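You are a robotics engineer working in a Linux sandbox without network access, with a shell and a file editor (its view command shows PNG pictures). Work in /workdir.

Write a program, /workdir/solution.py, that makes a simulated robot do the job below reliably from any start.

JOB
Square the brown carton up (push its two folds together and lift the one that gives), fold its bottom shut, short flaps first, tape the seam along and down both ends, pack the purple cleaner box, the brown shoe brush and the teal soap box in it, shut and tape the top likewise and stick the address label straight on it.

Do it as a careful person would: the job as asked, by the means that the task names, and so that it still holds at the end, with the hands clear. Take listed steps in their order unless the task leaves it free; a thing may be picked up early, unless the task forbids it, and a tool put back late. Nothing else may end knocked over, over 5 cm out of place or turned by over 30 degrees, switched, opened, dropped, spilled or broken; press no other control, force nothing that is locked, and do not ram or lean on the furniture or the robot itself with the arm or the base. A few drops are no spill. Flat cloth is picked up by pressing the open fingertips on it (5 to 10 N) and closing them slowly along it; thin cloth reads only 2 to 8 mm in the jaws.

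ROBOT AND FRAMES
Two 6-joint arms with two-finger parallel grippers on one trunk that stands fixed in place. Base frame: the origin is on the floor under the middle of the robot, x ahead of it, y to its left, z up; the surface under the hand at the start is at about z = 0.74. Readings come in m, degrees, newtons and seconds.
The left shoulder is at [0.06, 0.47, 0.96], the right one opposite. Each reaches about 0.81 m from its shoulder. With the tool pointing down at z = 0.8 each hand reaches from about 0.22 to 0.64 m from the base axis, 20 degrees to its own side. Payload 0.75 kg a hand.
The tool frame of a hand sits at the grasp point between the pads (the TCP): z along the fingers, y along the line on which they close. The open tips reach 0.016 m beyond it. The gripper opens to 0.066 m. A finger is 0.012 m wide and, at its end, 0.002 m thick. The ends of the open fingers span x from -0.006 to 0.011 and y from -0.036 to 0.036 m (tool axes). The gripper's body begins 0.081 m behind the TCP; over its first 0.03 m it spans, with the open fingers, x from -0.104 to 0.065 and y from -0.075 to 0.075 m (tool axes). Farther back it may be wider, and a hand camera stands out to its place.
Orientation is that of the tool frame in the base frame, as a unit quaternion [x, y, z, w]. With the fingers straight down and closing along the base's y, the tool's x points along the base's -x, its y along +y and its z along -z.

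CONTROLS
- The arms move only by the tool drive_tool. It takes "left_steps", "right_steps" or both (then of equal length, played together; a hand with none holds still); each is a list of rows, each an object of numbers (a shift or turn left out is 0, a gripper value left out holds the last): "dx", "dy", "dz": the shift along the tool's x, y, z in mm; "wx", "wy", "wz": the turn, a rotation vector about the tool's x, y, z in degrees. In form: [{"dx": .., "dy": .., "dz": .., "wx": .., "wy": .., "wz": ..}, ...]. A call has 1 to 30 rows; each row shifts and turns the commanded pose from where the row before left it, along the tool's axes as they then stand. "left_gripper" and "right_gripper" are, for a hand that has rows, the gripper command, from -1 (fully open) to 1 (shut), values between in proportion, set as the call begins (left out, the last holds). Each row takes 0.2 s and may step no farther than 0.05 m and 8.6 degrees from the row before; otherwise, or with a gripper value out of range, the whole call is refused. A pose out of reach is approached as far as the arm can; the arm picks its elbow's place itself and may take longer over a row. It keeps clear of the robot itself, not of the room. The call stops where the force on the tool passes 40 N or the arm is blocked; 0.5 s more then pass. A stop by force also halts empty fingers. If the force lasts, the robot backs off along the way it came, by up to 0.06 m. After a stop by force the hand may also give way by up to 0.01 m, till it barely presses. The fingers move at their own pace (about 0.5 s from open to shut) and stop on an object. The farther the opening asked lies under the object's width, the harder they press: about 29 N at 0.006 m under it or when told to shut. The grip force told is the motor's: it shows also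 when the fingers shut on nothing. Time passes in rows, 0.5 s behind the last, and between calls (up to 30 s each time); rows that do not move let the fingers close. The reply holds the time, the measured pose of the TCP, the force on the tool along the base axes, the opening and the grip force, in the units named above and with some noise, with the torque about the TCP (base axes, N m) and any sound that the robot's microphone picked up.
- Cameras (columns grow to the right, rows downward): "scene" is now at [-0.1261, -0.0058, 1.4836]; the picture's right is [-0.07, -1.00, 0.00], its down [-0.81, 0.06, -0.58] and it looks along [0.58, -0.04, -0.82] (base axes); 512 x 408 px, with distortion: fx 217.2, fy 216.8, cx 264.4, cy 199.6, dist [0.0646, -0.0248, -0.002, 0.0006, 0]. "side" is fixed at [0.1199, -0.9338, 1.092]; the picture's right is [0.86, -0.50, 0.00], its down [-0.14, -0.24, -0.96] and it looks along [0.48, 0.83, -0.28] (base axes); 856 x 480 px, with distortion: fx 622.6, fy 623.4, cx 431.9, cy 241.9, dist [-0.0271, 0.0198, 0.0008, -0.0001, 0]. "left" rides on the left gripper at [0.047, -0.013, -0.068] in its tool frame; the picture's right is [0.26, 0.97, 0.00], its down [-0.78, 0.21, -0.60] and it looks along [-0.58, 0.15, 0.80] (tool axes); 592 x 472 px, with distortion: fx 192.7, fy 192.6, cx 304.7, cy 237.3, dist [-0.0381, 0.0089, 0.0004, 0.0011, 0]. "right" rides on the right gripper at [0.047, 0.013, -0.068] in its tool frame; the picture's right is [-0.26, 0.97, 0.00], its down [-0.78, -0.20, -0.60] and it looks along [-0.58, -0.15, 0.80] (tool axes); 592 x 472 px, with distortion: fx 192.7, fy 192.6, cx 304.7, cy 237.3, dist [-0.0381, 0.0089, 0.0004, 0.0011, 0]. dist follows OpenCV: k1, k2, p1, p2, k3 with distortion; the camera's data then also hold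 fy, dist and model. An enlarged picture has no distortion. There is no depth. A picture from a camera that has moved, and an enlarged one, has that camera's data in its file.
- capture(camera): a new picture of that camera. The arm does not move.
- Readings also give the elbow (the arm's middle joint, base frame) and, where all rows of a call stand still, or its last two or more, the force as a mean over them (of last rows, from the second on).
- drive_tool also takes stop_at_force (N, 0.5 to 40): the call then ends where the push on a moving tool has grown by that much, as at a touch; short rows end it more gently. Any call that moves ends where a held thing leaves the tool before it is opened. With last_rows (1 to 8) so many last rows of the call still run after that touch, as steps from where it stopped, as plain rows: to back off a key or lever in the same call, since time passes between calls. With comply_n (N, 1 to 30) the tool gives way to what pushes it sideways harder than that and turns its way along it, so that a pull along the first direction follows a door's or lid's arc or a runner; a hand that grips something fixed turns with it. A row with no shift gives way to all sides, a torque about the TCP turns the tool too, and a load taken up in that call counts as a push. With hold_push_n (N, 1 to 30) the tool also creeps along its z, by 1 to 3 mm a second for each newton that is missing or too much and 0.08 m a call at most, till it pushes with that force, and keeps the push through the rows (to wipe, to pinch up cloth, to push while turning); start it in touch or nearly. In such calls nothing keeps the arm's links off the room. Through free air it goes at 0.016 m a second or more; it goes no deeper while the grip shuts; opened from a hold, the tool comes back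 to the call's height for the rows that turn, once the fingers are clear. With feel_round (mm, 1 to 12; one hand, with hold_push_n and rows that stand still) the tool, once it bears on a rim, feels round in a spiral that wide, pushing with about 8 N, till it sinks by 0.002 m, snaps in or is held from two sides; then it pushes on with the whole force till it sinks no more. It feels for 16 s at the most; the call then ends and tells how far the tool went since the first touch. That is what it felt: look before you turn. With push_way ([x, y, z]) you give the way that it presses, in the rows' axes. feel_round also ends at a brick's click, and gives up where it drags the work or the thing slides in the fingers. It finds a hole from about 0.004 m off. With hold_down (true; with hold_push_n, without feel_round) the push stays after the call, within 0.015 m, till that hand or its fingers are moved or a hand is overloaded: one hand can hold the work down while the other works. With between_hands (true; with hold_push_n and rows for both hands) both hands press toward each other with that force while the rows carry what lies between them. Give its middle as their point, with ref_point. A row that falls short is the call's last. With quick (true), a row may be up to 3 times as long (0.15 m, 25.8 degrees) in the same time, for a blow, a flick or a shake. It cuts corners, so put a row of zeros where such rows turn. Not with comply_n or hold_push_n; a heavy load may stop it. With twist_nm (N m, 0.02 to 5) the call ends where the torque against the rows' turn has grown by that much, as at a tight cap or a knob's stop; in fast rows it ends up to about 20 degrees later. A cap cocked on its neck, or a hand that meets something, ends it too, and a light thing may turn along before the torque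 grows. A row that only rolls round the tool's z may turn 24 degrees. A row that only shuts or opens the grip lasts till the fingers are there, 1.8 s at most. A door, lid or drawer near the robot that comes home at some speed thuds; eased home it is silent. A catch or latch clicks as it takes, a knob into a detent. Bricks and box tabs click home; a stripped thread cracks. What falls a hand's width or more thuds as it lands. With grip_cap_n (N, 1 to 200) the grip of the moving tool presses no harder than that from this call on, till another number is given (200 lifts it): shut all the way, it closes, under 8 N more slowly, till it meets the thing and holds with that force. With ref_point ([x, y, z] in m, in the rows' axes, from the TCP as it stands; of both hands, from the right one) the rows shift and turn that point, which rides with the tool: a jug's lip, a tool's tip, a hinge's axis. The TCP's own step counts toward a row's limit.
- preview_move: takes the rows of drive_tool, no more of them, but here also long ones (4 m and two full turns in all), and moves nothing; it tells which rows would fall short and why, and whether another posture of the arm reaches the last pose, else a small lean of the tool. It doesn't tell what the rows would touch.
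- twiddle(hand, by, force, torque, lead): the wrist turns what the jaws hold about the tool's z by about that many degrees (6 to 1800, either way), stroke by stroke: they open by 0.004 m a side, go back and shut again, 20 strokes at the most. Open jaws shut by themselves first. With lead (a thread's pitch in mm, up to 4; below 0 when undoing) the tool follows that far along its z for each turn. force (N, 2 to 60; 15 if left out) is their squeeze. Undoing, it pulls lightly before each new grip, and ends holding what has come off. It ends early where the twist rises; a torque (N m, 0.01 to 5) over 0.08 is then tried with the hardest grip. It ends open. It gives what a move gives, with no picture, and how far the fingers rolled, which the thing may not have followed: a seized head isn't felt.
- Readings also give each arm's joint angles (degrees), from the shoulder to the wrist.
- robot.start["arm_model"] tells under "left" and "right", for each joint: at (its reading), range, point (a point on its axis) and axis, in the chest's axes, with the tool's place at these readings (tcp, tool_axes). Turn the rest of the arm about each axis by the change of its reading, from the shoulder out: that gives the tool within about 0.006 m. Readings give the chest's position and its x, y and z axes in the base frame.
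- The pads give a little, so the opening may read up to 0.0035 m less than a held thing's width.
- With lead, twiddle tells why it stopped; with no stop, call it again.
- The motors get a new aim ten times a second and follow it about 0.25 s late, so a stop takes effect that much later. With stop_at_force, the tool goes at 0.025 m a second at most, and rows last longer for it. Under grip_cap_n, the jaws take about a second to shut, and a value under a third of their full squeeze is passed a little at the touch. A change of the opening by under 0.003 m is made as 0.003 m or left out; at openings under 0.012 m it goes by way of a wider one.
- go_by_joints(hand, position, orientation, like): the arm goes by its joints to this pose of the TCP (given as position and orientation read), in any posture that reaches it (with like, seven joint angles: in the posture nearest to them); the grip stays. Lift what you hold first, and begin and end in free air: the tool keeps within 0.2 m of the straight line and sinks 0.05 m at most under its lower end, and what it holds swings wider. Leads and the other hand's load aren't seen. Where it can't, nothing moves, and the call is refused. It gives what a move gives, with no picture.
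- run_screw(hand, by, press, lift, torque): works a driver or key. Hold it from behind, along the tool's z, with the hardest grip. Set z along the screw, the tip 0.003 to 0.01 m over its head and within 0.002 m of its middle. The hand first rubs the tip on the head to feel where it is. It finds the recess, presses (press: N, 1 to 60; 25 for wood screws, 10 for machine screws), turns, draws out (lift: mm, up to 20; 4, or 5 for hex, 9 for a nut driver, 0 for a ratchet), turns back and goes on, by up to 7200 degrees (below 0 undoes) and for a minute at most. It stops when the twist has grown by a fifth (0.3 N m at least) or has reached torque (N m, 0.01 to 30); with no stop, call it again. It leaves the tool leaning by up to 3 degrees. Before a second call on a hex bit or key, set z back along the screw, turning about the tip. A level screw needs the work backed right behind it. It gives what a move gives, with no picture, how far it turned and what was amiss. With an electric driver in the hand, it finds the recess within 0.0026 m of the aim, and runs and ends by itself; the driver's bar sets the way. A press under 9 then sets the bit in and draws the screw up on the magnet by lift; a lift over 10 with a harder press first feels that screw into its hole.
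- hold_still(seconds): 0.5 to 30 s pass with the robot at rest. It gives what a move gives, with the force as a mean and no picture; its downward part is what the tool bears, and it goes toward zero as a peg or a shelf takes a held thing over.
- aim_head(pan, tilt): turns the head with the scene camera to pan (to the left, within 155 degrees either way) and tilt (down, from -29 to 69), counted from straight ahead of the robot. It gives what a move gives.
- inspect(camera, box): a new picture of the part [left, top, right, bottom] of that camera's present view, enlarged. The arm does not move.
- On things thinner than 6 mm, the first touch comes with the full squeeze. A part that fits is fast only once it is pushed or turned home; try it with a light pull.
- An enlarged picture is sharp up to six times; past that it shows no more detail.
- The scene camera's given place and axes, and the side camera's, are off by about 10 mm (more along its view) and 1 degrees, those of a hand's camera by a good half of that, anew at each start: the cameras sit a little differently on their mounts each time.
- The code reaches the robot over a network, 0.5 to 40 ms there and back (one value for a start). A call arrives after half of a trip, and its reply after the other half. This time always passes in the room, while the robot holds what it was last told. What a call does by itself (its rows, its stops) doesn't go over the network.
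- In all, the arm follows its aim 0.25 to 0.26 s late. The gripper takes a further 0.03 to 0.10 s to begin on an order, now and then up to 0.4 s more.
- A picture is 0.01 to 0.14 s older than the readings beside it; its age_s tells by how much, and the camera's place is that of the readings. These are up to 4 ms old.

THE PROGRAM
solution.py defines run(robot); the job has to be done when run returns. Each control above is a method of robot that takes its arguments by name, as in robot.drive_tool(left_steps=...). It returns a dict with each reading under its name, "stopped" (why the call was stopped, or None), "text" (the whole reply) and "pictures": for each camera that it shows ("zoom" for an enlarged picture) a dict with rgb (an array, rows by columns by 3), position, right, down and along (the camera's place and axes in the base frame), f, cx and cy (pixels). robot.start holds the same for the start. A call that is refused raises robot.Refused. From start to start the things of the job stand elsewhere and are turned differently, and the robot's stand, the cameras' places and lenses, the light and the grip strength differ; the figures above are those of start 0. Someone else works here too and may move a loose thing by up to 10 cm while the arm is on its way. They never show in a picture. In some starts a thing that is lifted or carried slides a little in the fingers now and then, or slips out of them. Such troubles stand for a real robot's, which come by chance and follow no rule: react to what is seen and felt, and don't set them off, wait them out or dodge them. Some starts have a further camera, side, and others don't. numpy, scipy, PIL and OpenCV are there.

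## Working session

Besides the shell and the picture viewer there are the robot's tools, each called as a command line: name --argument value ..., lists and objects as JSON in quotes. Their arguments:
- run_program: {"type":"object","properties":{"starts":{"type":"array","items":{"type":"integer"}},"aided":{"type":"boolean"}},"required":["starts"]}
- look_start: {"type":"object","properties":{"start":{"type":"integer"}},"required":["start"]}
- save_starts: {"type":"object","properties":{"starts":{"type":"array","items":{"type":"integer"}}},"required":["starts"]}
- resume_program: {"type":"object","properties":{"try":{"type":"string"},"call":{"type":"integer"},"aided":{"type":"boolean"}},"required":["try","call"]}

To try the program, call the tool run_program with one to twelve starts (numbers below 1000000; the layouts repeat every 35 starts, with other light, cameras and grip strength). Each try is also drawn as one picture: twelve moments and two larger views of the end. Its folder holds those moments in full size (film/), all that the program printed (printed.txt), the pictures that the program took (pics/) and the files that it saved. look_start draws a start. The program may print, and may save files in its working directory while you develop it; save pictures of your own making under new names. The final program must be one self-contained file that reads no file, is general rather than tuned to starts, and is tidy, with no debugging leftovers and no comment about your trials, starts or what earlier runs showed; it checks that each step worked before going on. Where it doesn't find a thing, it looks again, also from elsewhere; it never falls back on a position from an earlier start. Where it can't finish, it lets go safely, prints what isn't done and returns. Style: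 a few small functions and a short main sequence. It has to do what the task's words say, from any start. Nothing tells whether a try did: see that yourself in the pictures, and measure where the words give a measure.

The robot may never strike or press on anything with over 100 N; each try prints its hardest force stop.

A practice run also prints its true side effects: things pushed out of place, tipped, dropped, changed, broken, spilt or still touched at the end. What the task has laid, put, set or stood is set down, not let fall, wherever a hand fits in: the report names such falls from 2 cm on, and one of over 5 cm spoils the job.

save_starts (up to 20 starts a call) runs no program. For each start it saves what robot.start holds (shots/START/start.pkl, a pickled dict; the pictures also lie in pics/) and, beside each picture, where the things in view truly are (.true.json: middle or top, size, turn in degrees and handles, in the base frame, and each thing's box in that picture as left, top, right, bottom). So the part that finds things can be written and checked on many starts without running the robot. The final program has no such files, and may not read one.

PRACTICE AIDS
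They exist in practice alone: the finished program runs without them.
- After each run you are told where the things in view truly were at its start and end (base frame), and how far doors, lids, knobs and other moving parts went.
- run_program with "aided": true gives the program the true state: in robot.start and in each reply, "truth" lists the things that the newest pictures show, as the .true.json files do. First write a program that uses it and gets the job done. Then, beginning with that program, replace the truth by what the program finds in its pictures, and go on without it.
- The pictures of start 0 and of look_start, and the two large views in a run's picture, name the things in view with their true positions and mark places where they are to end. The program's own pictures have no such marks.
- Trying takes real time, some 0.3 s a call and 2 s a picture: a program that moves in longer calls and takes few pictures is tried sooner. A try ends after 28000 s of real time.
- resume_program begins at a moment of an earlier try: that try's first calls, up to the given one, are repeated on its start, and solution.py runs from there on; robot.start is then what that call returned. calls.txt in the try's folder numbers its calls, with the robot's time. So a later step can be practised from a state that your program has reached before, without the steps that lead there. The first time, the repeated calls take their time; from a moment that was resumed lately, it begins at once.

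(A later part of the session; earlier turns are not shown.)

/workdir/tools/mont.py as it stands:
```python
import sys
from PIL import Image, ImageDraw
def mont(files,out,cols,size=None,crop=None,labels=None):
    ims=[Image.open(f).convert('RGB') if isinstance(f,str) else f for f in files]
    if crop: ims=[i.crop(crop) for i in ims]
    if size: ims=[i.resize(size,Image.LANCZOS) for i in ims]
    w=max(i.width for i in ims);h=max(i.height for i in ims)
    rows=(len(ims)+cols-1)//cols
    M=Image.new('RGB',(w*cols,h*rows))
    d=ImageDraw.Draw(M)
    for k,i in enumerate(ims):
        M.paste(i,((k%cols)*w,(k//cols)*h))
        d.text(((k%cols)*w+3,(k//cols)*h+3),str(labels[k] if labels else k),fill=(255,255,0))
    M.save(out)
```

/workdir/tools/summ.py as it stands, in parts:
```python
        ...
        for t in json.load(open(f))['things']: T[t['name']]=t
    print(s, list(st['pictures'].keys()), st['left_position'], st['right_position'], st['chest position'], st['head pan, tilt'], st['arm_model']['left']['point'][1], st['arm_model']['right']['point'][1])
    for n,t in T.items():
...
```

View /workdir/view/m1.png

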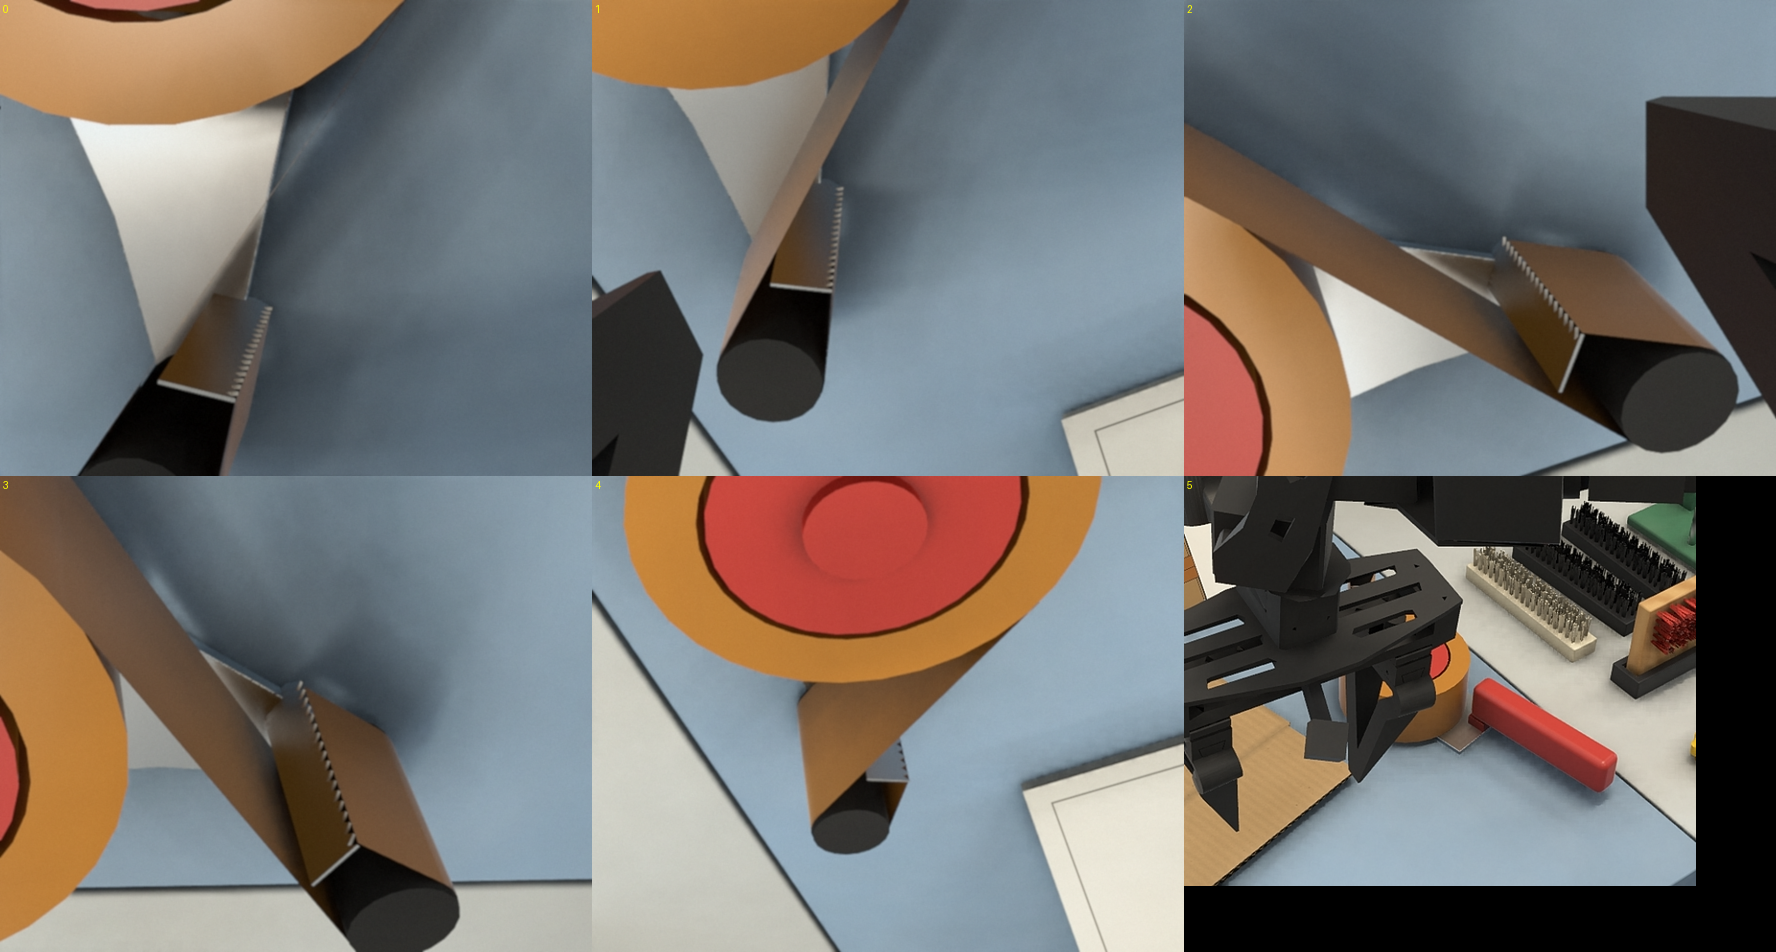

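```bash
cd /workdir
cat > lib0.py <<'E'
import numpy as np, math, time, cv2
from scipy.spatial.transform import Rotation as Rot
np.set_printoptions(precision=3,suppress=True,linewidth=200)
A=lambda *v: np.array(v,float)
def rv(v): return Rot.from_rotvec(np.radians(v)).as_matrix()
def lg(R): return Rot.from_matrix(R).as_rotvec(degrees=True)
def Rz(a): return rv([0,0,a])
def Ry(a): return rv([0,a,0])
def Rx(a): return rv([a,0,0])
def unit(v): v=np.array(v,float); return v/np.linalg.norm(v)
DOWN=np.diag([-1.,1,-1])
UP=A(0,0,1)
def frame(z,y=None,x=None):
    z=unit(z)
    if y is not None: x=unit(np.cross(y,z))
    else: x=unit(x-np.dot(x,z)*z)
    return np.column_stack([x,np.cross(z,x),z])
def pose(r,h): return np.array(r[h+'_position']), Rot.from_quat(r[h+'_orientation']).as_matrix()
SH={'left':A(.06,.47,.96),'right':A(.06,-.47,.96)}
L1,L2,L3,OFF=.3059,.3,.2,11.31
LIM=np.array([[-175,175],[-104,70],[2,178],[-175,175],[-105,126],[-175,175]])
def fk(h,q):
    s=1 if h=='right' else -1
    R1=Rz(s*q[0]); e=SH[h]+R1@Ry(q[1]+OFF)@A(0,0,L1)
    R3=R1@Ry(q[1]+q[2]); w=e+R3@A(0,0,L2)
    R=R3@Rz(s*q[3])@Ry(q[4])@Rz(s*q[5])
    return w+R[:,2]*L3,R,e,w
def ik(h,p,R,flip=False):
    s=1 if h=='right' else -1
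    d=p-R[:,2]*L3-SH[h]; D=np.linalg.norm(d)
    if D>L1+L2-1e-4: return None
    a=math.degrees(math.atan2(d[1],d[0])); el=math.degrees(math.atan2(math.hypot(d[0],d[1]),d[2]))
    b=math.degrees(math.acos((L1*L1+D*D-L2*L2)/(2*L1*D))); c=180-math.degrees(math.acos((L1*L1+L2*L2-D*D)/(2*L1*L2)))
    q2=el-b-OFF; q3=c+OFF
    M=(Rz(a)@Ry(q2+q3)).T@R
    q5=math.degrees(math.acos(np.clip(M[2,2],-1,1))); q4=math.degrees(math.atan2(M[1,2],M[0,2])); q6=math.degrees(math.atan2(M[2,1],-M[2,0]))
    if flip: q5=-q5; q4+=180; q6+=180
    wr=lambda x:(x+180)%360-180
    return A(s*a,q2,q3,s*wr(q4),q5,s*wr(q6))
def margin(q): return -99 if q is None else float(np.minimum(q-LIM[:,0],LIM[:,1]-q).min())
def proj(c,P):
    P=np.asarray(P,float); d=P-c['position']; z=d@c['along']; x=d@c['right']/z; y=d@c['down']/z
    if c.get('dist') is not None:
        k1,k2,p1,p2,k3=c['dist']; r=x*x+y*y; g=1+k1*r+k2*r*r+k3*r**3
        x,y=x*g+2*p1*x*y+p2*(r+2*x*x),y*g+p1*(r+2*y*y)+2*p2*x*y
    return np.stack([c['cx']+c['f']*x,c['cy']+c.get('fy',c['f'])*y],-1)
def rays(c,uv):
    uv=np.asarray(uv,float).reshape(-1,2)
    K=np.array([[c['f'],0,c['cx']],[0,c.get('fy',c['f']),c['cy']],[0,0,1]])
    n=cv2.undistortPoints(uv[:,None],K,np.array(c['dist'],float) if c.get('dist') is not None else None)[:,0]
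    return n[:,:1]*c['right']+n[:,1:]*c['down']+np.array(c['along'])
def onz(c,uv,z):
    d=rays(c,uv); return c['position']+d*((z-c['position'][2])/d[:,2:])
def load(path):
    import json
    c={k:(np.array(v) if isinstance(v,list) else v) for k,v in json.load(open(path[:-4]+'.json')).items()}
    c['rgb']=cv2.imread(path)[:,:,::-1].copy(); return c
class Rig:
    def __init__(s,robot,cmd=None):
        s.robot=robot; s.r=robot.start; s.cmd={}; s.cams=dict(robot.start.get('pictures',{})); s.t0=time.time()
        if 'left_position' not in s.r: s.r=robot.hold_still(seconds=.5)
        for h in SH: s.cmd[h]=pose(s.r,h)
        if cmd: s.cmd.update(cmd)
    def at(s,h): return pose(s.r,h)
    def go(s,left=None,right=None,mm=35,deg=8,lg_=None,rg=None,wait=0,**kw):
        W={h:(w if isinstance(w,list) else [w]) for h,w in (('left',left),('right',right)) if w is not None}
        for h,g in (('left',lg_),('right',rg)):
            if g is not None and h not in W: W[h]=[s.cmd[h]]
        N=max(len(w) for w in W.values()); rows={h:[] for h in W}; after={h:[] for h in W}; cur=dict(s.cmd)
        for k in range(N):
            n=1; D={}
            for h,w in W.items():
                p2,R2=w[min(k,len(w)-1)]; p,R=cur[h]; R2=R if R2 is None else R2
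                D[h]=(np.array(p2)-p,lg(R.T@R2)); n=max(n,math.ceil(np.linalg.norm(D[h][0])*1000/mm-1e-6),math.ceil(np.linalg.norm(D[h][1])/deg-1e-6))
            for i in range(n):
                for h,(d,w) in D.items():
                    p,R=cur[h]; rows[h].append(dict(zip(('dx','dy','dz','wx','wy','wz'),map(float,[*(R.T@d*1000/n),*(w/n)]))))
                    cur[h]=(p+d/n,R@rv(w/n)); after[h].append(cur[h])
        for h in W: rows[h]+=[{}]*wait; after[h]+=[cur[h]]*wait
        n=len(next(iter(rows.values())))
        for i in range(0,n,30):
            a={h+'_steps':v[i:i+30] for h,v in rows.items()}
            if lg_ is not None: a['left_gripper']=lg_
            if rg is not None: a['right_gripper']=rg
            s.r=s.robot.drive_tool(**a,**kw)
            for h in W: s.cmd[h]=after[h][min(i+30,n)-1]
            extra=[l for l in s.r['text'].split('\n') if not l.startswith(('time_s','left_','right_','chest','head','left joints','right joints'))]
            if extra: print('   !',extra)
            if s.r['stopped']:
                print('   STOP',s.r['stopped'])
                for h in W: s.cmd[h]=s.at(h)
                return False
        return True
    def jump(s,h,p,R,like=None):
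        kw={} if like is None else {'like':[float(x) for x in (*like[:2],0,*like[2:])]}
        s.r=s.robot.go_by_joints(hand=h,position=[float(x) for x in p],orientation=[float(x) for x in Rot.from_matrix(R).as_quat()],**kw); s.cmd[h]=(np.array(p),R)
    def settle(s,h,p,R,n=2,tol=.0015):
        for i in range(n):
            pm,Rm=s.at(h)
            if np.linalg.norm(pm-p)<tol: break
            s.go(**{h:(s.cmd[h][0]+p-pm,R@Rm.T@s.cmd[h][1])})
    def show(s,tag=''):
        print(f"[{s.r['time_s']}s/{time.time()-s.t0:.0f}] {tag}",*[f"{h[0]} {s.at(h)[0]} e{np.round((s.at(h)[0]-s.cmd[h][0])*1000).astype(int)} F{np.round(s.r[h+'_contact_force']).astype(int)} w{s.r[h+'_gripper_width']}" for h in SH])
    def snap(s,cam):
        r=s.robot.capture(camera=cam); s.cams[cam]=r['pictures'][cam]; s.truth=r.get('truth'); return s.cams[cam]
    def zoom(s,cam,P,size):
        if cam not in s.cams or cam in SH: s.snap(cam)
        c=s.cams[cam]; H,W=c['rgb'].shape[:2]; u,v=proj(c,P); w=min(W/2,size*c['f']/((np.array(P)-c['position'])@c['along'])); hh=w*H/W
        u=np.clip(u,w,W-w); v=np.clip(v,hh,H-hh)
        r=s.robot.inspect(camera=cam,box=[int(u-w),int(v-hh),int(u+w),int(v+hh)]); s.truth=r.get('truth'); return r['pictures']['zoom']
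    def head(s,pan,tilt): s.r=s.robot.aim_head(pan=pan,tilt=tilt); s.cams.pop('scene',None)
    def state(s,tag=''):
        T={t['name']:t for t in (s.truth or [])}
        print('   ',tag,'; '.join(f"{n[13:].replace(' flap','').replace('bottom','b').replace('top','t')} {t['now']:.0f}" for n,t in sorted(T.items()) if 'now' in t))
        for n,t in T.items():
            if n in('brown carton','brown carton inside','red tape gun') or n not in KNOWN and 'now' not in t: print('       ',n,{k:v for k,v in t.items() if k in('centre','top','yaw','tilt','handles') or n not in KNOWN})
        return T
KNOWN=['brown carton','brown carton inside','red tape gun','purple cleaner box','brown shoe brush','teal soap box','address label','label feeder','folded teal t-shirt']
E
python3 -c "
from lib0 import *
import pickle
s=pickle.load(open('shots/0/start.pkl','rb'))
for h in SH:
    p,R=pose(s,h); print(ik(h,p,R), s[h+'_joint angles'])
p,R=A(0.352, -0.2992, 0.9007),Rot.from_quat([-0.001, 0.925, 0.38, 0.0]).as_matrix(); q=ik('right',p,R); print(q,[5.9, 4.2, 0.0, 130.8, 57.1, 56.4, -32.5],fk('right',q)[0])
"
cat > solution.py <<'E'
import sys
sys.path.insert(0,'/workdir')
from lib0 import *
def run(robot):
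    g=Rig(robot); c=g.cams['side']
    P=A(.40,-.45,.88); d=P+[0,0,.09]-c['position']; az=math.degrees(math.atan2(d[1],d[0]))
    for a,gr in ((az-90,-1),(az,-1),(az,1)):
        g.go(right=(P,Rz(a)@DOWN),rg=gr,wait=3); g.show(); print(g.at('right'))
        g.zoom('side',P+[0,0,.09],.22)
        g.zoom('side',P+[0,0,.035],.11)
E
```

```text
[55.803 34.749 55.918 -0.167 90.19  55.689] [55.8, 34.9, 0.0, 55.7, 0.0, 90.3, 55.7]
[19.46   6.081 91.182  0.044 83.208 19.34 ] [19.4, 6.2, 0.0, 91.0, 0.1, 83.3, 19.3]
[  5.902   4.118 130.828  57.076  56.423 -32.379] [5.9, 4.2, 0.0, 130.8, 57.1, 56.4, -32.5] [ 0.352 -0.299  0.901]
```

run_program --starts '[0]'

```text
start 0: the program ran to its end; ended at 8 s after 9 calls; force stops 0; side effects: none; picture: runs/006_start0/film.png
truly, at the start (base frame, m): brown carton middle [0.517, -0.204, 0.742], turned -77.0 degrees; purple cleaner box middle [0.281, -0.059, 0.761], turned -85.0 degrees; brown carton inside top [0.478, -0.213, 0.818], turned -77.0 degrees; brown shoe brush middle [0.365, 0.099, 0.756], turned -15.0 degrees; teal soap box middle [0.4, -0.028, 0.754], turned -51.0 degrees; address label middle [0.6, 0.016, 0.815], turned -89.0 degrees; brown carton back bottom flap middle [0.469, -0.369, 0.751], turned to 0.0 degrees (shut 90.0, open 0.0); brown carton right bottom flap middle [0.481, -0.403, 0.744], turned to -0.0 degrees (shut 90.0, open 0.0); brown carton back wall middle [0.551, -0.35, 0.751], turned to 178.0 degrees (shut 90.0, open 0.0); brown carton front bottom flap middle [0.435, -0.223, 0.742], turned to 0.0 degrees (shut 90.0, open 0.0); brown carton right wall middle [0.559, -0.385, 0.744], turned to 2.0 degrees (shut 90.0, open 0.0); brown carton left bottom flap middle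 [0.431, -0.188, 0.748], turned to 0.0 degrees (shut 90.0, open 0.0); brown carton left wall middle [0.509, -0.17, 0.748], turned to 2.0 degrees (shut 90.0, open 0.0); brown carton back top flap middle [0.632, -0.331, 0.751], turned to 0.0 degrees (shut 90.0, open 0.0); brown carton right top flap middle [0.636, -0.366, 0.744], turned to -0.0 degrees (shut 90.0, open 0.0); red tape gun middle [0.474, -0.584, 0.769], turned 11.0 degrees
truly, at the end (base frame, m): brown carton middle [0.517, -0.204, 0.742], turned -77.0 degrees; purple cleaner box middle [0.281, -0.059, 0.761], turned -85.0 degrees; brown carton inside top [0.478, -0.213, 0.818], turned -77.0 degrees; brown shoe brush middle [0.365, 0.099, 0.756], turned -15.0 degrees; teal soap box middle [0.4, -0.028, 0.754], turned -51.0 degrees; address label middle [0.6, 0.016, 0.815], turned -89.0 degrees; brown carton right bottom flap middle [0.481, -0.403, 0.744], turned to -0.0 degrees (shut 90.0, open 0.0); brown carton back bottom flap middle [0.469, -0.369, 0.751], turned to 0.0 degrees (shut 90.0, open 0.0); red tape gun middle [0.474, -0.584, 0.769], turned 11.0 degrees; brown carton right wall middle [0.559, -0.385, 0.744], turned to 2.0 degrees (shut 90.0, open 0.0); brown carton back wall middle [0.551, -0.35, 0.751], turned to 178.0 degrees (shut 90.0, open 0.0); brown carton front bottom flap middle [0.435, -0.223, 0.742], turned to 0.0 degrees (shut 90.0, open 0.0); brown carton right top flap middle [0.636, -0.366, 0.744], turned to -0.0 degrees (shut 90.0, open 0.0); brown carton back top flap middle [0.632, -0.331, 0.751], turned to 0.0 degrees (shut 90.0, open 0.0); brown carton left bottom flap middle [0.431, -0.188, 0.748], turned to 0.0 degrees (shut 90.0, open 0.0); yellow knob middle [0.313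, -0.732, 0.75], turned 90.0 degrees
truly, parts that move: brown carton back bottom flap turns from 90 (shut) to 0 (open) degrees: 0 at the start, 0 to 0 on the way, 0 at the end; brown carton right bottom flap turns from 90 (shut) to 0 (open) degrees: -0 at the start, -0 to -0 on the way, -0 at the end; brown carton back wall turns from 90 (shut) to 0 (open) degrees: 178 at the start, 178 to 178 on the way, 178 at the end; brown carton front bottom flap turns from 90 (shut) to 0 (open) degrees: 0 at the start, 0 to 0 on the way, 0 at the end; brown carton right wall turns from 90 (shut) to 0 (open) degrees: 2 at the start, 2 to 2 on the way, 2 at the end; brown carton left bottom flap turns from 90 (shut) to 0 (open) degrees: 0 at the start, 0 to 0 on the way, 0 at the end; brown carton left wall turns from 90 (shut) to 0 (open) degrees: 2 at the start, 2 to 2 on the way, 2 at the end; brown carton back top flap turns from 90 (shut) to 0 (open) degrees: 0 at the start, 0 to 0 on the way, 0 at the end
[2.2s/2]  l [0.351 0.043 0.969] e[0 0 0] F[-2  4 -2] w0.0661 r [ 0.404 -0.449  0.885] e[4 1 5] F[3 0 6] w0.0661
(array([ 0.404, -0.449,  0.885]), array([[-0.869,  0.495,  0.01 ],
       [ 0.495,  0.869,  0.006],
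       [-0.006,  0.01 , -1.   ]]))
[5.7s/6]  l [0.351 0.042 0.969] e[0 0 0] F[-2  3 -1] w0.0661 r [ 0.402 -0.449  0.883] e[2 1 3] F[0 0 1] w0.0661
(array([ 0.402, -0.449,  0.883]), array([[-0.51 , -0.86 ,  0.006],
       [-0.86 ,  0.51 ,  0.006],
       [-0.008, -0.002, -1.   ]]))
[7.5s/8]  l [0.351 0.042 0.969] e[0 0 0] F[-2  2 -1] w0.0661 r [ 0.402 -0.449  0.883] e[2 1 3] F[ 1 -1  2] w0.0
(array([ 0.402, -0.449,  0.883]), array([[-0.504, -0.864,  0.004],
       [-0.864,  0.504,  0.005],
       [-0.006, -0.001, -1.   ]]))
```

```bash
cd /workdir; cat > /tmp/a.py <<'E'
import sys,glob; sys.path[:0]=['/workdir','/workdir/tools']
from lib0 import *
from mont import mont
from PIL import Image
f=sorted(glob.glob('runs/006_start0/pics/*zoom.png'))
ims=[]
for k,(p,az) in zip((0,2,4),((A(.404,-.449,.885),-29.7),(A(.402,-.449,.883),59.4),(A(.402,-.449,.883),59.4))):
    c=load(f[k]); im=(255*(c['rgb']/255.)**.55).astype(np.uint8).copy()
    R=Rz(az)@DOWN; ax=R[:,0] if k==0 else R[:,1]
    for a in np.arange(-.12,.121,.02):
        for z in np.arange(-.2,.021,.02):
            u=proj(c,p+ax*a+R[:,2]*z); cv2.circle(im,tuple(np.round(u).astype(int)),2,(255,0,0) if abs(a)<1e-6 or abs(z)<1e-6 else (0,255,0),-1)
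    ims.append(Image.fromarray(im[:,150:700]))
mont(ims,'view/m1.png',3)
E
python3 /tmp/a.py
```

```text
(no output)
```

View /workdir/view/m1.png

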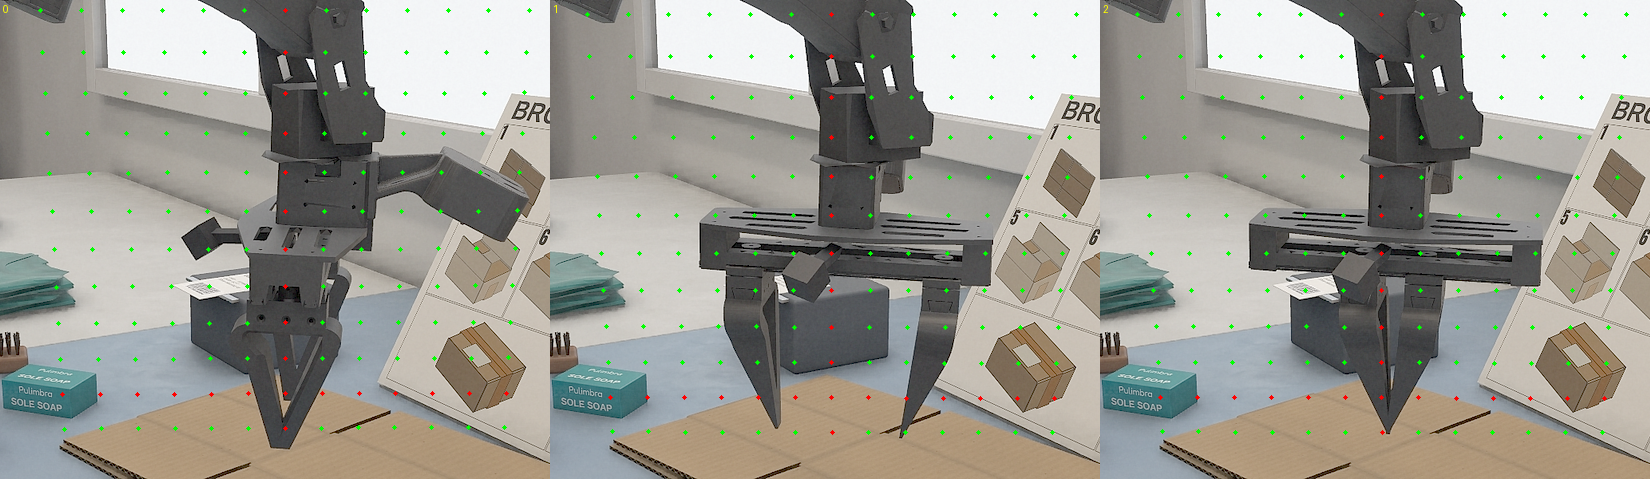

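```bash
cd /workdir
cat > solution.py <<'E'
import sys
sys.path.insert(0,'/workdir')
from lib0 import *
def run(robot):
    g=Rig(robot)
    C=A(.447,-.051,.74); yaw=-87; U=Rz(yaw)@A(1,0,0); V=Rz(yaw)@A(0,1,0)
    W=lambda u,v,z: C+U*u+V*v+UP*z
    def tip(P,R): return (P-R[:,2]*.016,R)
    RL=frame(-UP+U*.18,x=U); RR=frame(-UP-U*.6,x=-U)
    print(ik('left',*tip(W(-.125,0,0),RL)),ik('right',*tip(W(.275,0,0),RR)),ik('right',*tip(W(.11,0,.15),RR)))
    def look(t):
        g.show(t); g.zoom('side',W(.07,0,.06),.3); g.state()
    g.go(left=tip(W(-.135,0,.1),RL),right=tip(W(.29,0,.1),RR))
    g.go(left=tip(W(-.135,0,.01),RL),right=tip(W(.29,0,.01),RR))
    g.settle('left',*tip(W(-.135,0,.004),RL)); g.settle('right',*tip(W(.29,0,.005),RR))
    look('down')
    oL=g.cmd['left'][0]-g.at('left')[0]; oR=g.cmd['right'][0]-g.at('right')[0]
    g.go(left=tip(W(-.115,0,.003)+oL,RL),right=tip(W(.262,0,.004)+oR,RR),mm=8); look('touch')
    def arc(a): return tip(W(.11+.147*math.cos(math.radians(a)),0,.002+.147*math.sin(math.radians(a)))+oR,RR)
    g.go(right=[arc(a) for a in (1,4,8,12)],mm=8); look('12')
    g.go(right=[arc(a) for a in (16,20,25,30)],mm=12); look('30')
    g.go(right=[arc(a) for a in (35,40,45,50)],mm=12); look('50')
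    g.go(right=tip(W(.3,0,.12),RR),wait=5); look('released')
    g.go(right=tip(W(.3,0,.12),RR),wait=25); look('released 5s')
E
```

```text
(no output)
```

run_program --starts '[1]' --aided true

```text
start 1: the program ran to its end; ended at 24 s after 19 calls; force stops 5, the hardest at 55 N; side effects: none; picture: runs/007_start1/film.png
truly, at the start (base frame, m): brown carton middle [0.447, -0.051, 0.742], turned -87.0 degrees; purple cleaner box middle [0.304, 0.179, 0.761], turned -91.0 degrees; brown carton inside top [0.408, -0.053, 0.818], turned -87.0 degrees; brown shoe brush middle [0.367, 0.182, 0.756], turned -89.0 degrees; teal soap box middle [0.458, 0.2, 0.754], turned -96.0 degrees; address label middle [0.563, 0.175, 0.815], turned -77.0 degrees; brown carton left bottom flap middle [0.366, -0.02, 0.748], turned to 0.0 degrees (shut 90.0, open 0.0); brown carton front bottom flap middle [0.364, -0.055, 0.742], turned to 0.0 degrees (shut 90.0, open 0.0); label feeder middle [0.6, 0.183, 0.777], turned -77.0 degrees; brown carton back bottom flap middle [0.372, -0.205, 0.751], turned to 0.0 degrees (shut 90.0, open 0.0); brown carton left wall middle [0.445, -0.016, 0.748], turned to 2.0 degrees (shut 90.0, open 0.0); brown carton right bottom flap middle [0.378, -0.24, 0.744], turned to -0.0 degrees (shut 90.0, open 0.0); folded teal t-shirt middle [0.428, 0.513, 0.771], turned -89.0 degrees; brown carton back wall middle [0.456, -0.201, 0.751], turned to 178.0 degrees (shut 90.0, open 0.0); brown carton left top flap middle [0.525, -0.011, 0.748], turned to 0.0 degrees (shut 90.0, open 0.0); folded teal t-shirt middle [0.431, 0.517, 0.75], turned -91.0 degrees
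truly, at the end (base frame, m): brown carton middle [0.444, -0.034, 0.742], turned -88.0 degrees; purple cleaner box middle [0.304, 0.179, 0.761], turned -91.0 degrees; brown carton inside top [0.405, -0.036, 0.818], turned -88.0 degrees; brown shoe brush middle [0.367, 0.182, 0.756], turned -89.0 degrees; teal soap box middle [0.458, 0.2, 0.754], turned -96.0 degrees; address label middle [0.563, 0.175, 0.815], turned -77.0 degrees; brown carton left wall middle [0.443, 0.001, 0.748], turned to 2.0 degrees (shut 90.0, open 0.0); red tape gun middle [0.418, -0.361, 0.769], turned 4.0 degrees; brown carton left top flap middle [0.523, 0.004, 0.748], turned to 0.0 degrees (shut 90.0, open 0.0); brown carton left bottom flap middle [0.363, -0.002, 0.748], turned to 0.0 degrees (shut 90.0, open 0.0); brown carton front top flap middle [0.528, -0.031, 0.742], turned to 0.0 degrees (shut 90.0, open 0.0); brown carton front bottom flap middle [0.36, -0.037, 0.742], turned to 0.0 degrees (shut 90.0, open 0.0); brown carton right wall middle [0.452, -0.219, 0.744], turned to 2.0 degrees (shut 90.0, open 0.0); label feeder middle [0.6, 0.183, 0.777], turned -77.0 degrees; brown carton right top flap middle [0.531, -0.216, 0.744], turned to -0.0 degrees (shut 90.0, open 0.0); brown carton right bottom flap middle [0.372, -0.222, 0.744], turned to -0.0 degrees (shut 90.0, open 0.0)
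truly, parts that move: brown carton left bottom flap turns from 90 (shut) to 0 (open) degrees: 0 at the start, 0 to 0 on the way, 0 at the end; brown carton front bottom flap turns from 90 (shut) to 0 (open) degrees: 0 at the start, 0 to 0 on the way, 0 at the end; brown carton back bottom flap turns from 90 (shut) to 0 (open) degrees: 0 at the start, 0 to 0 on the way, 0 at the end; brown carton left wall turns from 90 (shut) to 0 (open) degrees: 2 at the start, 2 to 2 on the way, 2 at the end; brown carton right bottom flap turns from 90 (shut) to 0 (open) degrees: -0 at the start, -0 to -0 on the way, -0 at the end; brown carton back wall turns from 90 (shut) to 0 (open) degrees: 178 at the start, 178 to 178 on the way, 178 at the end; brown carton left top flap turns from 90 (shut) to 0 (open) degrees: 0 at the start, 0 to 0 on the way, 0 at the end; brown carton right wall turns from 90 (shut) to 0 (open) degrees: 2 at the start, 2 to 2 on the way, 2 at the end
eft wall 2; right b -0; right wall 2
        brown carton {'centre': [0.444, -0.044, 0.742], 'yaw': -85.0, 'tilt': 0}
        brown carton inside {'top': [0.404, -0.047, 0.818], 'yaw': -85.0}
        red tape gun {'centre': [0.441, -0.368, 0.772], 'yaw': 9.0, 'tilt': 9, 'handles': [[0.351, -0.4, 0.775]]}
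   ! ['stops so far: 5, the hardest at 55 N']
[13.7s/23] 30 l [0.442 0.077 0.762] e[1 1 0] F[-3  3  1] w0.0659 r [ 0.456 -0.301  0.819] e[ -4  -4 -10] F[ 2  1 -8] w0.0659
     back b 0; back wall 178; front b 0; front t 0; left b 0; left t 0; left wall 2; right b -0; right wall 2
        brown carton {'centre': [0.444, -0.034, 0.742], 'yaw': -88.0, 'tilt': 0}
        brown carton inside {'top': [0.405, -0.036, 0.818], 'yaw': -88.0}
        red tape gun {'centre': [0.418, -0.361, 0.769], 'yaw': 4.0, 'tilt': 0, 'handles': [[0.326, -0.384, 0.769]]}
   ! ['stops so far: 5, the hardest at 55 N']
[15.9s/27] 50 l [0.442 0.077 0.762] e[1 1 0] F[-3  1  1] w0.0659 r [ 0.454 -0.268  0.856] e[ -4  -5 -12] F[-2  0 -9] w0.0659
     back b 0; back wall 178; front b 0; front t 0; left b 0; left t 0; left wall 2; right b -0; right wall 2
        brown carton {'centre': [0.444, -0.034, 0.742], 'yaw': -88.0, 'tilt': 0}
        brown carton inside {'top': [0.405, -0.036, 0.818], 'yaw': -88.0}
        red tape gun {'centre': [0.418, -0.361, 0.769], 'yaw': 4.0, 'tilt': 0, 'handles': [[0.326, -0.384, 0.769]]}
   ! ['stops so far: 5, the hardest at 55 N']
[18.1s/31] released l [0.442 0.076 0.763] e[1 0 0] F[-3  2  0] w0.0659 r [ 0.463 -0.359  0.866] e[ 0 -1 -8] F[12  2 -5] w0.0659
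     back wall 178; front b 0; front t 0; left b 0; left t 0; left wall 2; right b -0; right wall 2
        brown carton {'centre': [0.444, -0.034, 0.742], 'yaw': -88.0, 'tilt': 0}
        brown carton inside {'top': [0.405, -0.036, 0.818], 'yaw': -88.0}
        red tape gun {'centre': [0.418, -0.361, 0.769], 'yaw': 4.0, 'tilt': 0, 'handles': [[0.326, -0.384, 0.769]]}
   ! ['stops so far: 5, the hardest at 55 N']
[23.8s/38] released 5s l [0.442 0.076 0.763] e[0 0 0] F[0 0 1] w0.0659 r [ 0.462 -0.36   0.866] e[-1 -1 -7] F[10  0 -5] w0.0659
     back wall 178; front b 0; front t 0; left b 0; left t 0; left wall 2; right b -0; right wall 2
        brown carton {'centre': [0.444, -0.034, 0.742], 'yaw': -88.0, 'tilt': 0}
        brown carton inside {'top': [0.405, -0.036, 0.818], 'yaw': -88.0}
        red tape gun {'centre': [0.418, -0.361, 0.769], 'yaw': 4.0, 'tilt': 0, 'handles': [[0.326, -0.384, 0.769]]}
```

```bash
cd /workdir; cat > tools/v.py <<'E'
"""v.py RUN [kind] [idx list] [cols] [scale] -> view/m1.png"""
import sys,glob; sys.path.insert(0,'/workdir/tools')
from mont import mont
from PIL import Image
run=sorted(glob.glob(f'/workdir/runs/{int(sys.argv[1]):03d}_*'))[0] if sys.argv[1].isdigit() else sys.argv[1]
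kind=sys.argv[2] if len(sys.argv)>2 else 'zoom'
f=sorted(glob.glob(f'{run}/film/*.png')) if kind=='film' else sorted(glob.glob(f'{run}/pics/*{kind}.png')) if not kind.startswith('/') else sorted(glob.glob(f'{run}{kind}'))
idx=eval(sys.argv[3]) if len(sys.argv)>3 and sys.argv[3]!='-' else range(len(f))
f=[f[i] for i in idx]
cols=int(sys.argv[4]) if len(sys.argv)>4 else 3
sc=float(sys.argv[5]) if len(sys.argv)>5 else .7
ims=[Image.open(x).convert('RGB') for x in f]; ims=[i.resize((int(i.width*sc),int(i.height*sc)),Image.LANCZOS) for i in ims]
mont(ims,'/workdir/view/m1.png',cols,labels=[x.split('/')[-1][:-4] for x in f]); print(len(f),run)
E
python3 tools/v.py 7 zoom '[0,1,2]'; grep -E "STOP|^\[|!" runs/007_start1/printed.txt | cut -c1-250 | head -20
```

```text
3 /workdir/runs/007_start1
[ 43.406  49.134  72.716   9.034  51.073 131.157] [  4.689  36.751 106.133  45.502  46.138  56.779] [26.437 24.018 92.588 34.964 55.46  95.191]
   ! ['stops so far: 1, the hardest at 40 N', 'stopped in row 3 (right hand): the force on the tool passed its limit at 40 N (the readings are from after the stop); the commanded pose is now the measured one']
   STOP stopped in row 3 (right hand): the force on the tool passed its limit at 40 N (the readings are from after the stop); the commanded pose is now the measured one
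   ! ['stops so far: 1, the hardest at 40 N']
   ! ['stops so far: 1, the hardest at 40 N']
   ! ['stops so far: 2, the hardest at 50 N', 'stopped in row 2 (right hand): the force on the tool passed its limit at 50 N (the readings are from after the stop); the commanded pose is now the measured one']
   STOP stopped in row 2 (right hand): the force on the tool passed its limit at 50 N (the readings are from after the stop); the commanded pose is now the measured one
   ! ['stops so far: 3, the hardest at 55 N', 'stopped in row 2 (right hand): the force on the tool passed its limit at 55 N (the readings are from after the stop); the commanded pose is now the measured one']
   STOP stopped in row 2 (right hand): the force on the tool passed its limit at 55 N (the readings are from after the stop); the commanded pose is now the measured one
[7.9s/10] down l [0.442 0.086 0.76 ] e[12 -7 29] F[-4  3  0] w0.0659 r [ 0.477 -0.339  0.812] e[0 0 0] F[-2 -1  4] w0.0659
   ! ['stops so far: 4, the hardest at 55 N', 'stopped in row 7 (right hand): the force on the tool passed its limit at 42 N (the readings are from after the stop); the commanded pose is now the measured one']
   STOP stopped in row 7 (right hand): the force on the tool passed its limit at 42 N (the readings are from after the stop); the commanded pose is now the measured one
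[9.7s/14] touch l [0.441 0.076 0.763] e[0 0 0] F[ 3 -4  0] w0.0659 r [ 0.482 -0.333  0.812] e[0 0 0] F[-2  0  2] w0.0659
   ! ['stops so far: 5, the hardest at 55 N', 'stopped in row 7 (right hand): the force on the tool passed its limit at 44 N (the readings are from after the stop); the commanded pose is now the measured one']
   STOP stopped in row 7 (right hand): the force on the tool passed its limit at 44 N (the readings are from after the stop); the commanded pose is now the measured one
[11.6s/18] 12 l [0.441 0.076 0.762] e[0 0 0] F[ 1 -2 -1] w0.0659 r [ 0.484 -0.327  0.813] e[0 0 0] F[-2  2  1] w0.0657
   ! ['stops so far: 5, the hardest at 55 N']
[13.7s/23] 30 l [0.442 0.077 0.762] e[1 1 0] F[-3  3  1] w0.0659 r [ 0.456 -0.301  0.819] e[ -4  -4 -10] F[ 2  1 -8] w0.0659
   ! ['stops so far: 5, the hardest at 55 N']
[15.9s/27] 50 l [0.442 0.077 0.762] e[1 1 0] F[-3  1  1] w0.0659 r [ 0.454 -0.268  0.856] e[ -4  -5 -12] F[-2  0 -9] w0.0659
```

View /workdir/view/m1.png

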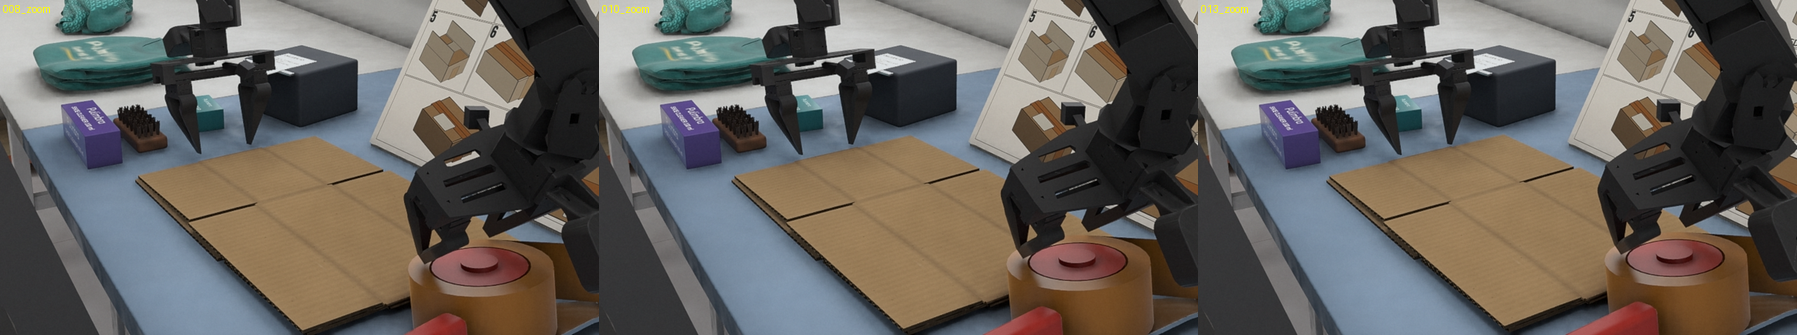

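```bash
cd /workdir
cat > /tmp/a.py <<'E'
import sys,glob,json; sys.path[:0]=['/workdir','/workdir/tools']
from lib0 import *
from mont import mont
from PIL import Image
def top(c,res=.003,z=.745):
    X,Y=np.meshgrid(np.arange(.8,.15,-res),np.arange(.5,-.8,-res),indexing='ij')
    uv=proj(c,np.stack([X,Y,0*X+z],-1)).astype(np.float32)
    im=cv2.remap(c['rgb'],uv[...,0],uv[...,1],cv2.INTER_CUBIC)
    for x in np.arange(.2,.8,.1):
        for y in np.arange(-.7,.5,.1):
            cv2.circle(im,(int((.5-y)/res),int((.8-x)/res)),1,(255,0,0) if abs(y)<1e-6 or abs(x-.4)<1e-6 else (255,255,255),-1)
    return im
S=[0,1,3,5,6,8,9,11,13,14,15,19,20,22,23,27,29,31,32,34]
mont([Image.fromarray(top(load(f'shots/{s}/pics/000_scene.png'))) for s in S],'view/m1.png',4,labels=S)
E
python3 /tmp/a.py
```

```text
(no output)
```

View /workdir/view/m1.png

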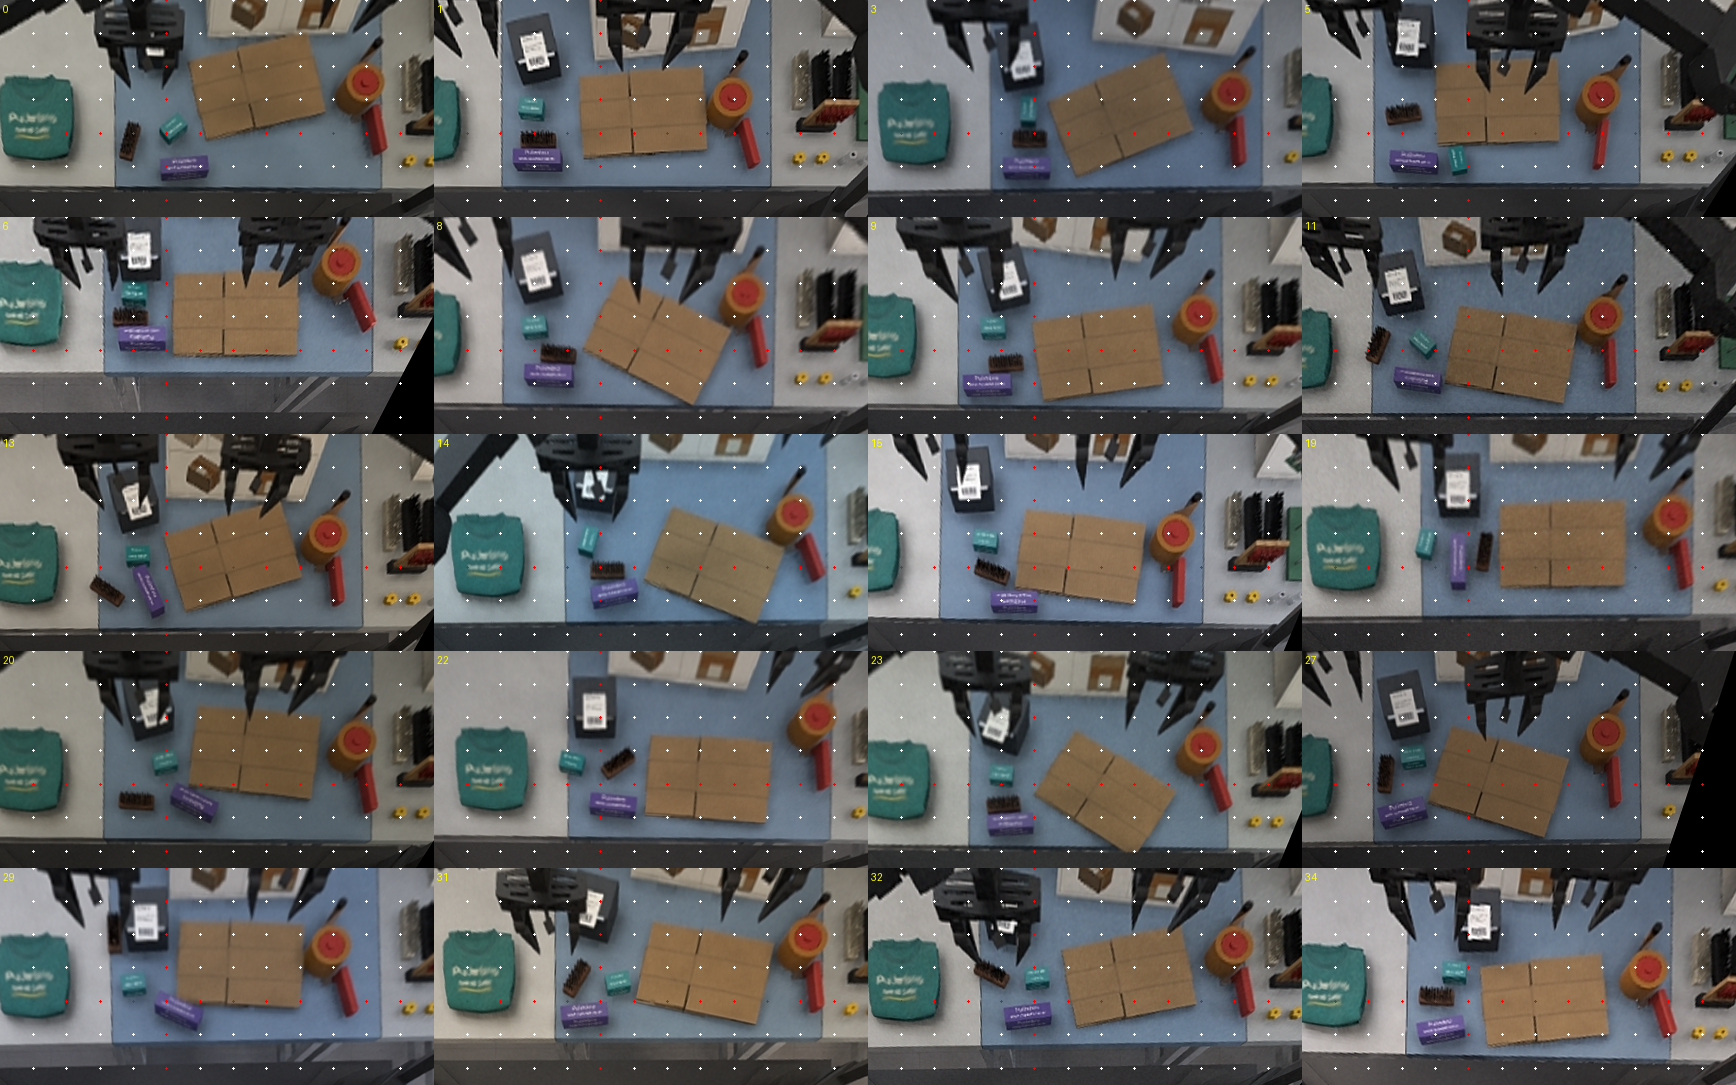

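```bash
cd /workdir
python3 - <<'E'
import re
s=open('lib0.py').read()
s=s.replace("('time_s','left_','right_','chest','head','left joints','right joints')","('time_s','left_','right_','chest','head','left joints','right joints','stops so far','stopped in')")
s=s.replace("""                for h in W: s.cmd[h]=s.at(h)
                return False""","""                for h in W: s.cmd[h]=s.at(h)
                if 'stop_at_force' not in kw and s.strict: raise Halt(s.r['stopped'])
                return False""")
s=s.replace("class Rig:\n","class Halt(Exception): pass\nclass Rig:\n    strict=True\n")
s=s.replace("if n in('brown carton','brown carton inside','red tape gun') or","if n in s.watch or").replace("    strict=True\n","    strict=True; watch=['brown carton']\n")
s+='''
def tip(P,R): return (np.array(P)-R[:,2]*.016,R)
def guard(f):
    def run(robot):
        try: f(robot)
        except Halt as e: print('HALT',e)
        print('.'*3000)
    return run
'''
s=s.replace("        print('.'*3000)\n","")
open('lib0.py','w').write(s)
s=open('solution.py').read()
s=s.replace("C=A(.447,-.051,.74); yaw=-87","C=A(.474,-.001,.74); yaw=-88").replace("def run(robot)","@guard\ndef run(robot)").replace("RR=frame(-UP-U*.6,x=-U)","RR=frame(-UP-U*.3,x=-U)")
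open('solution.py','w').write(s)
E
```

```text
(no output)
```

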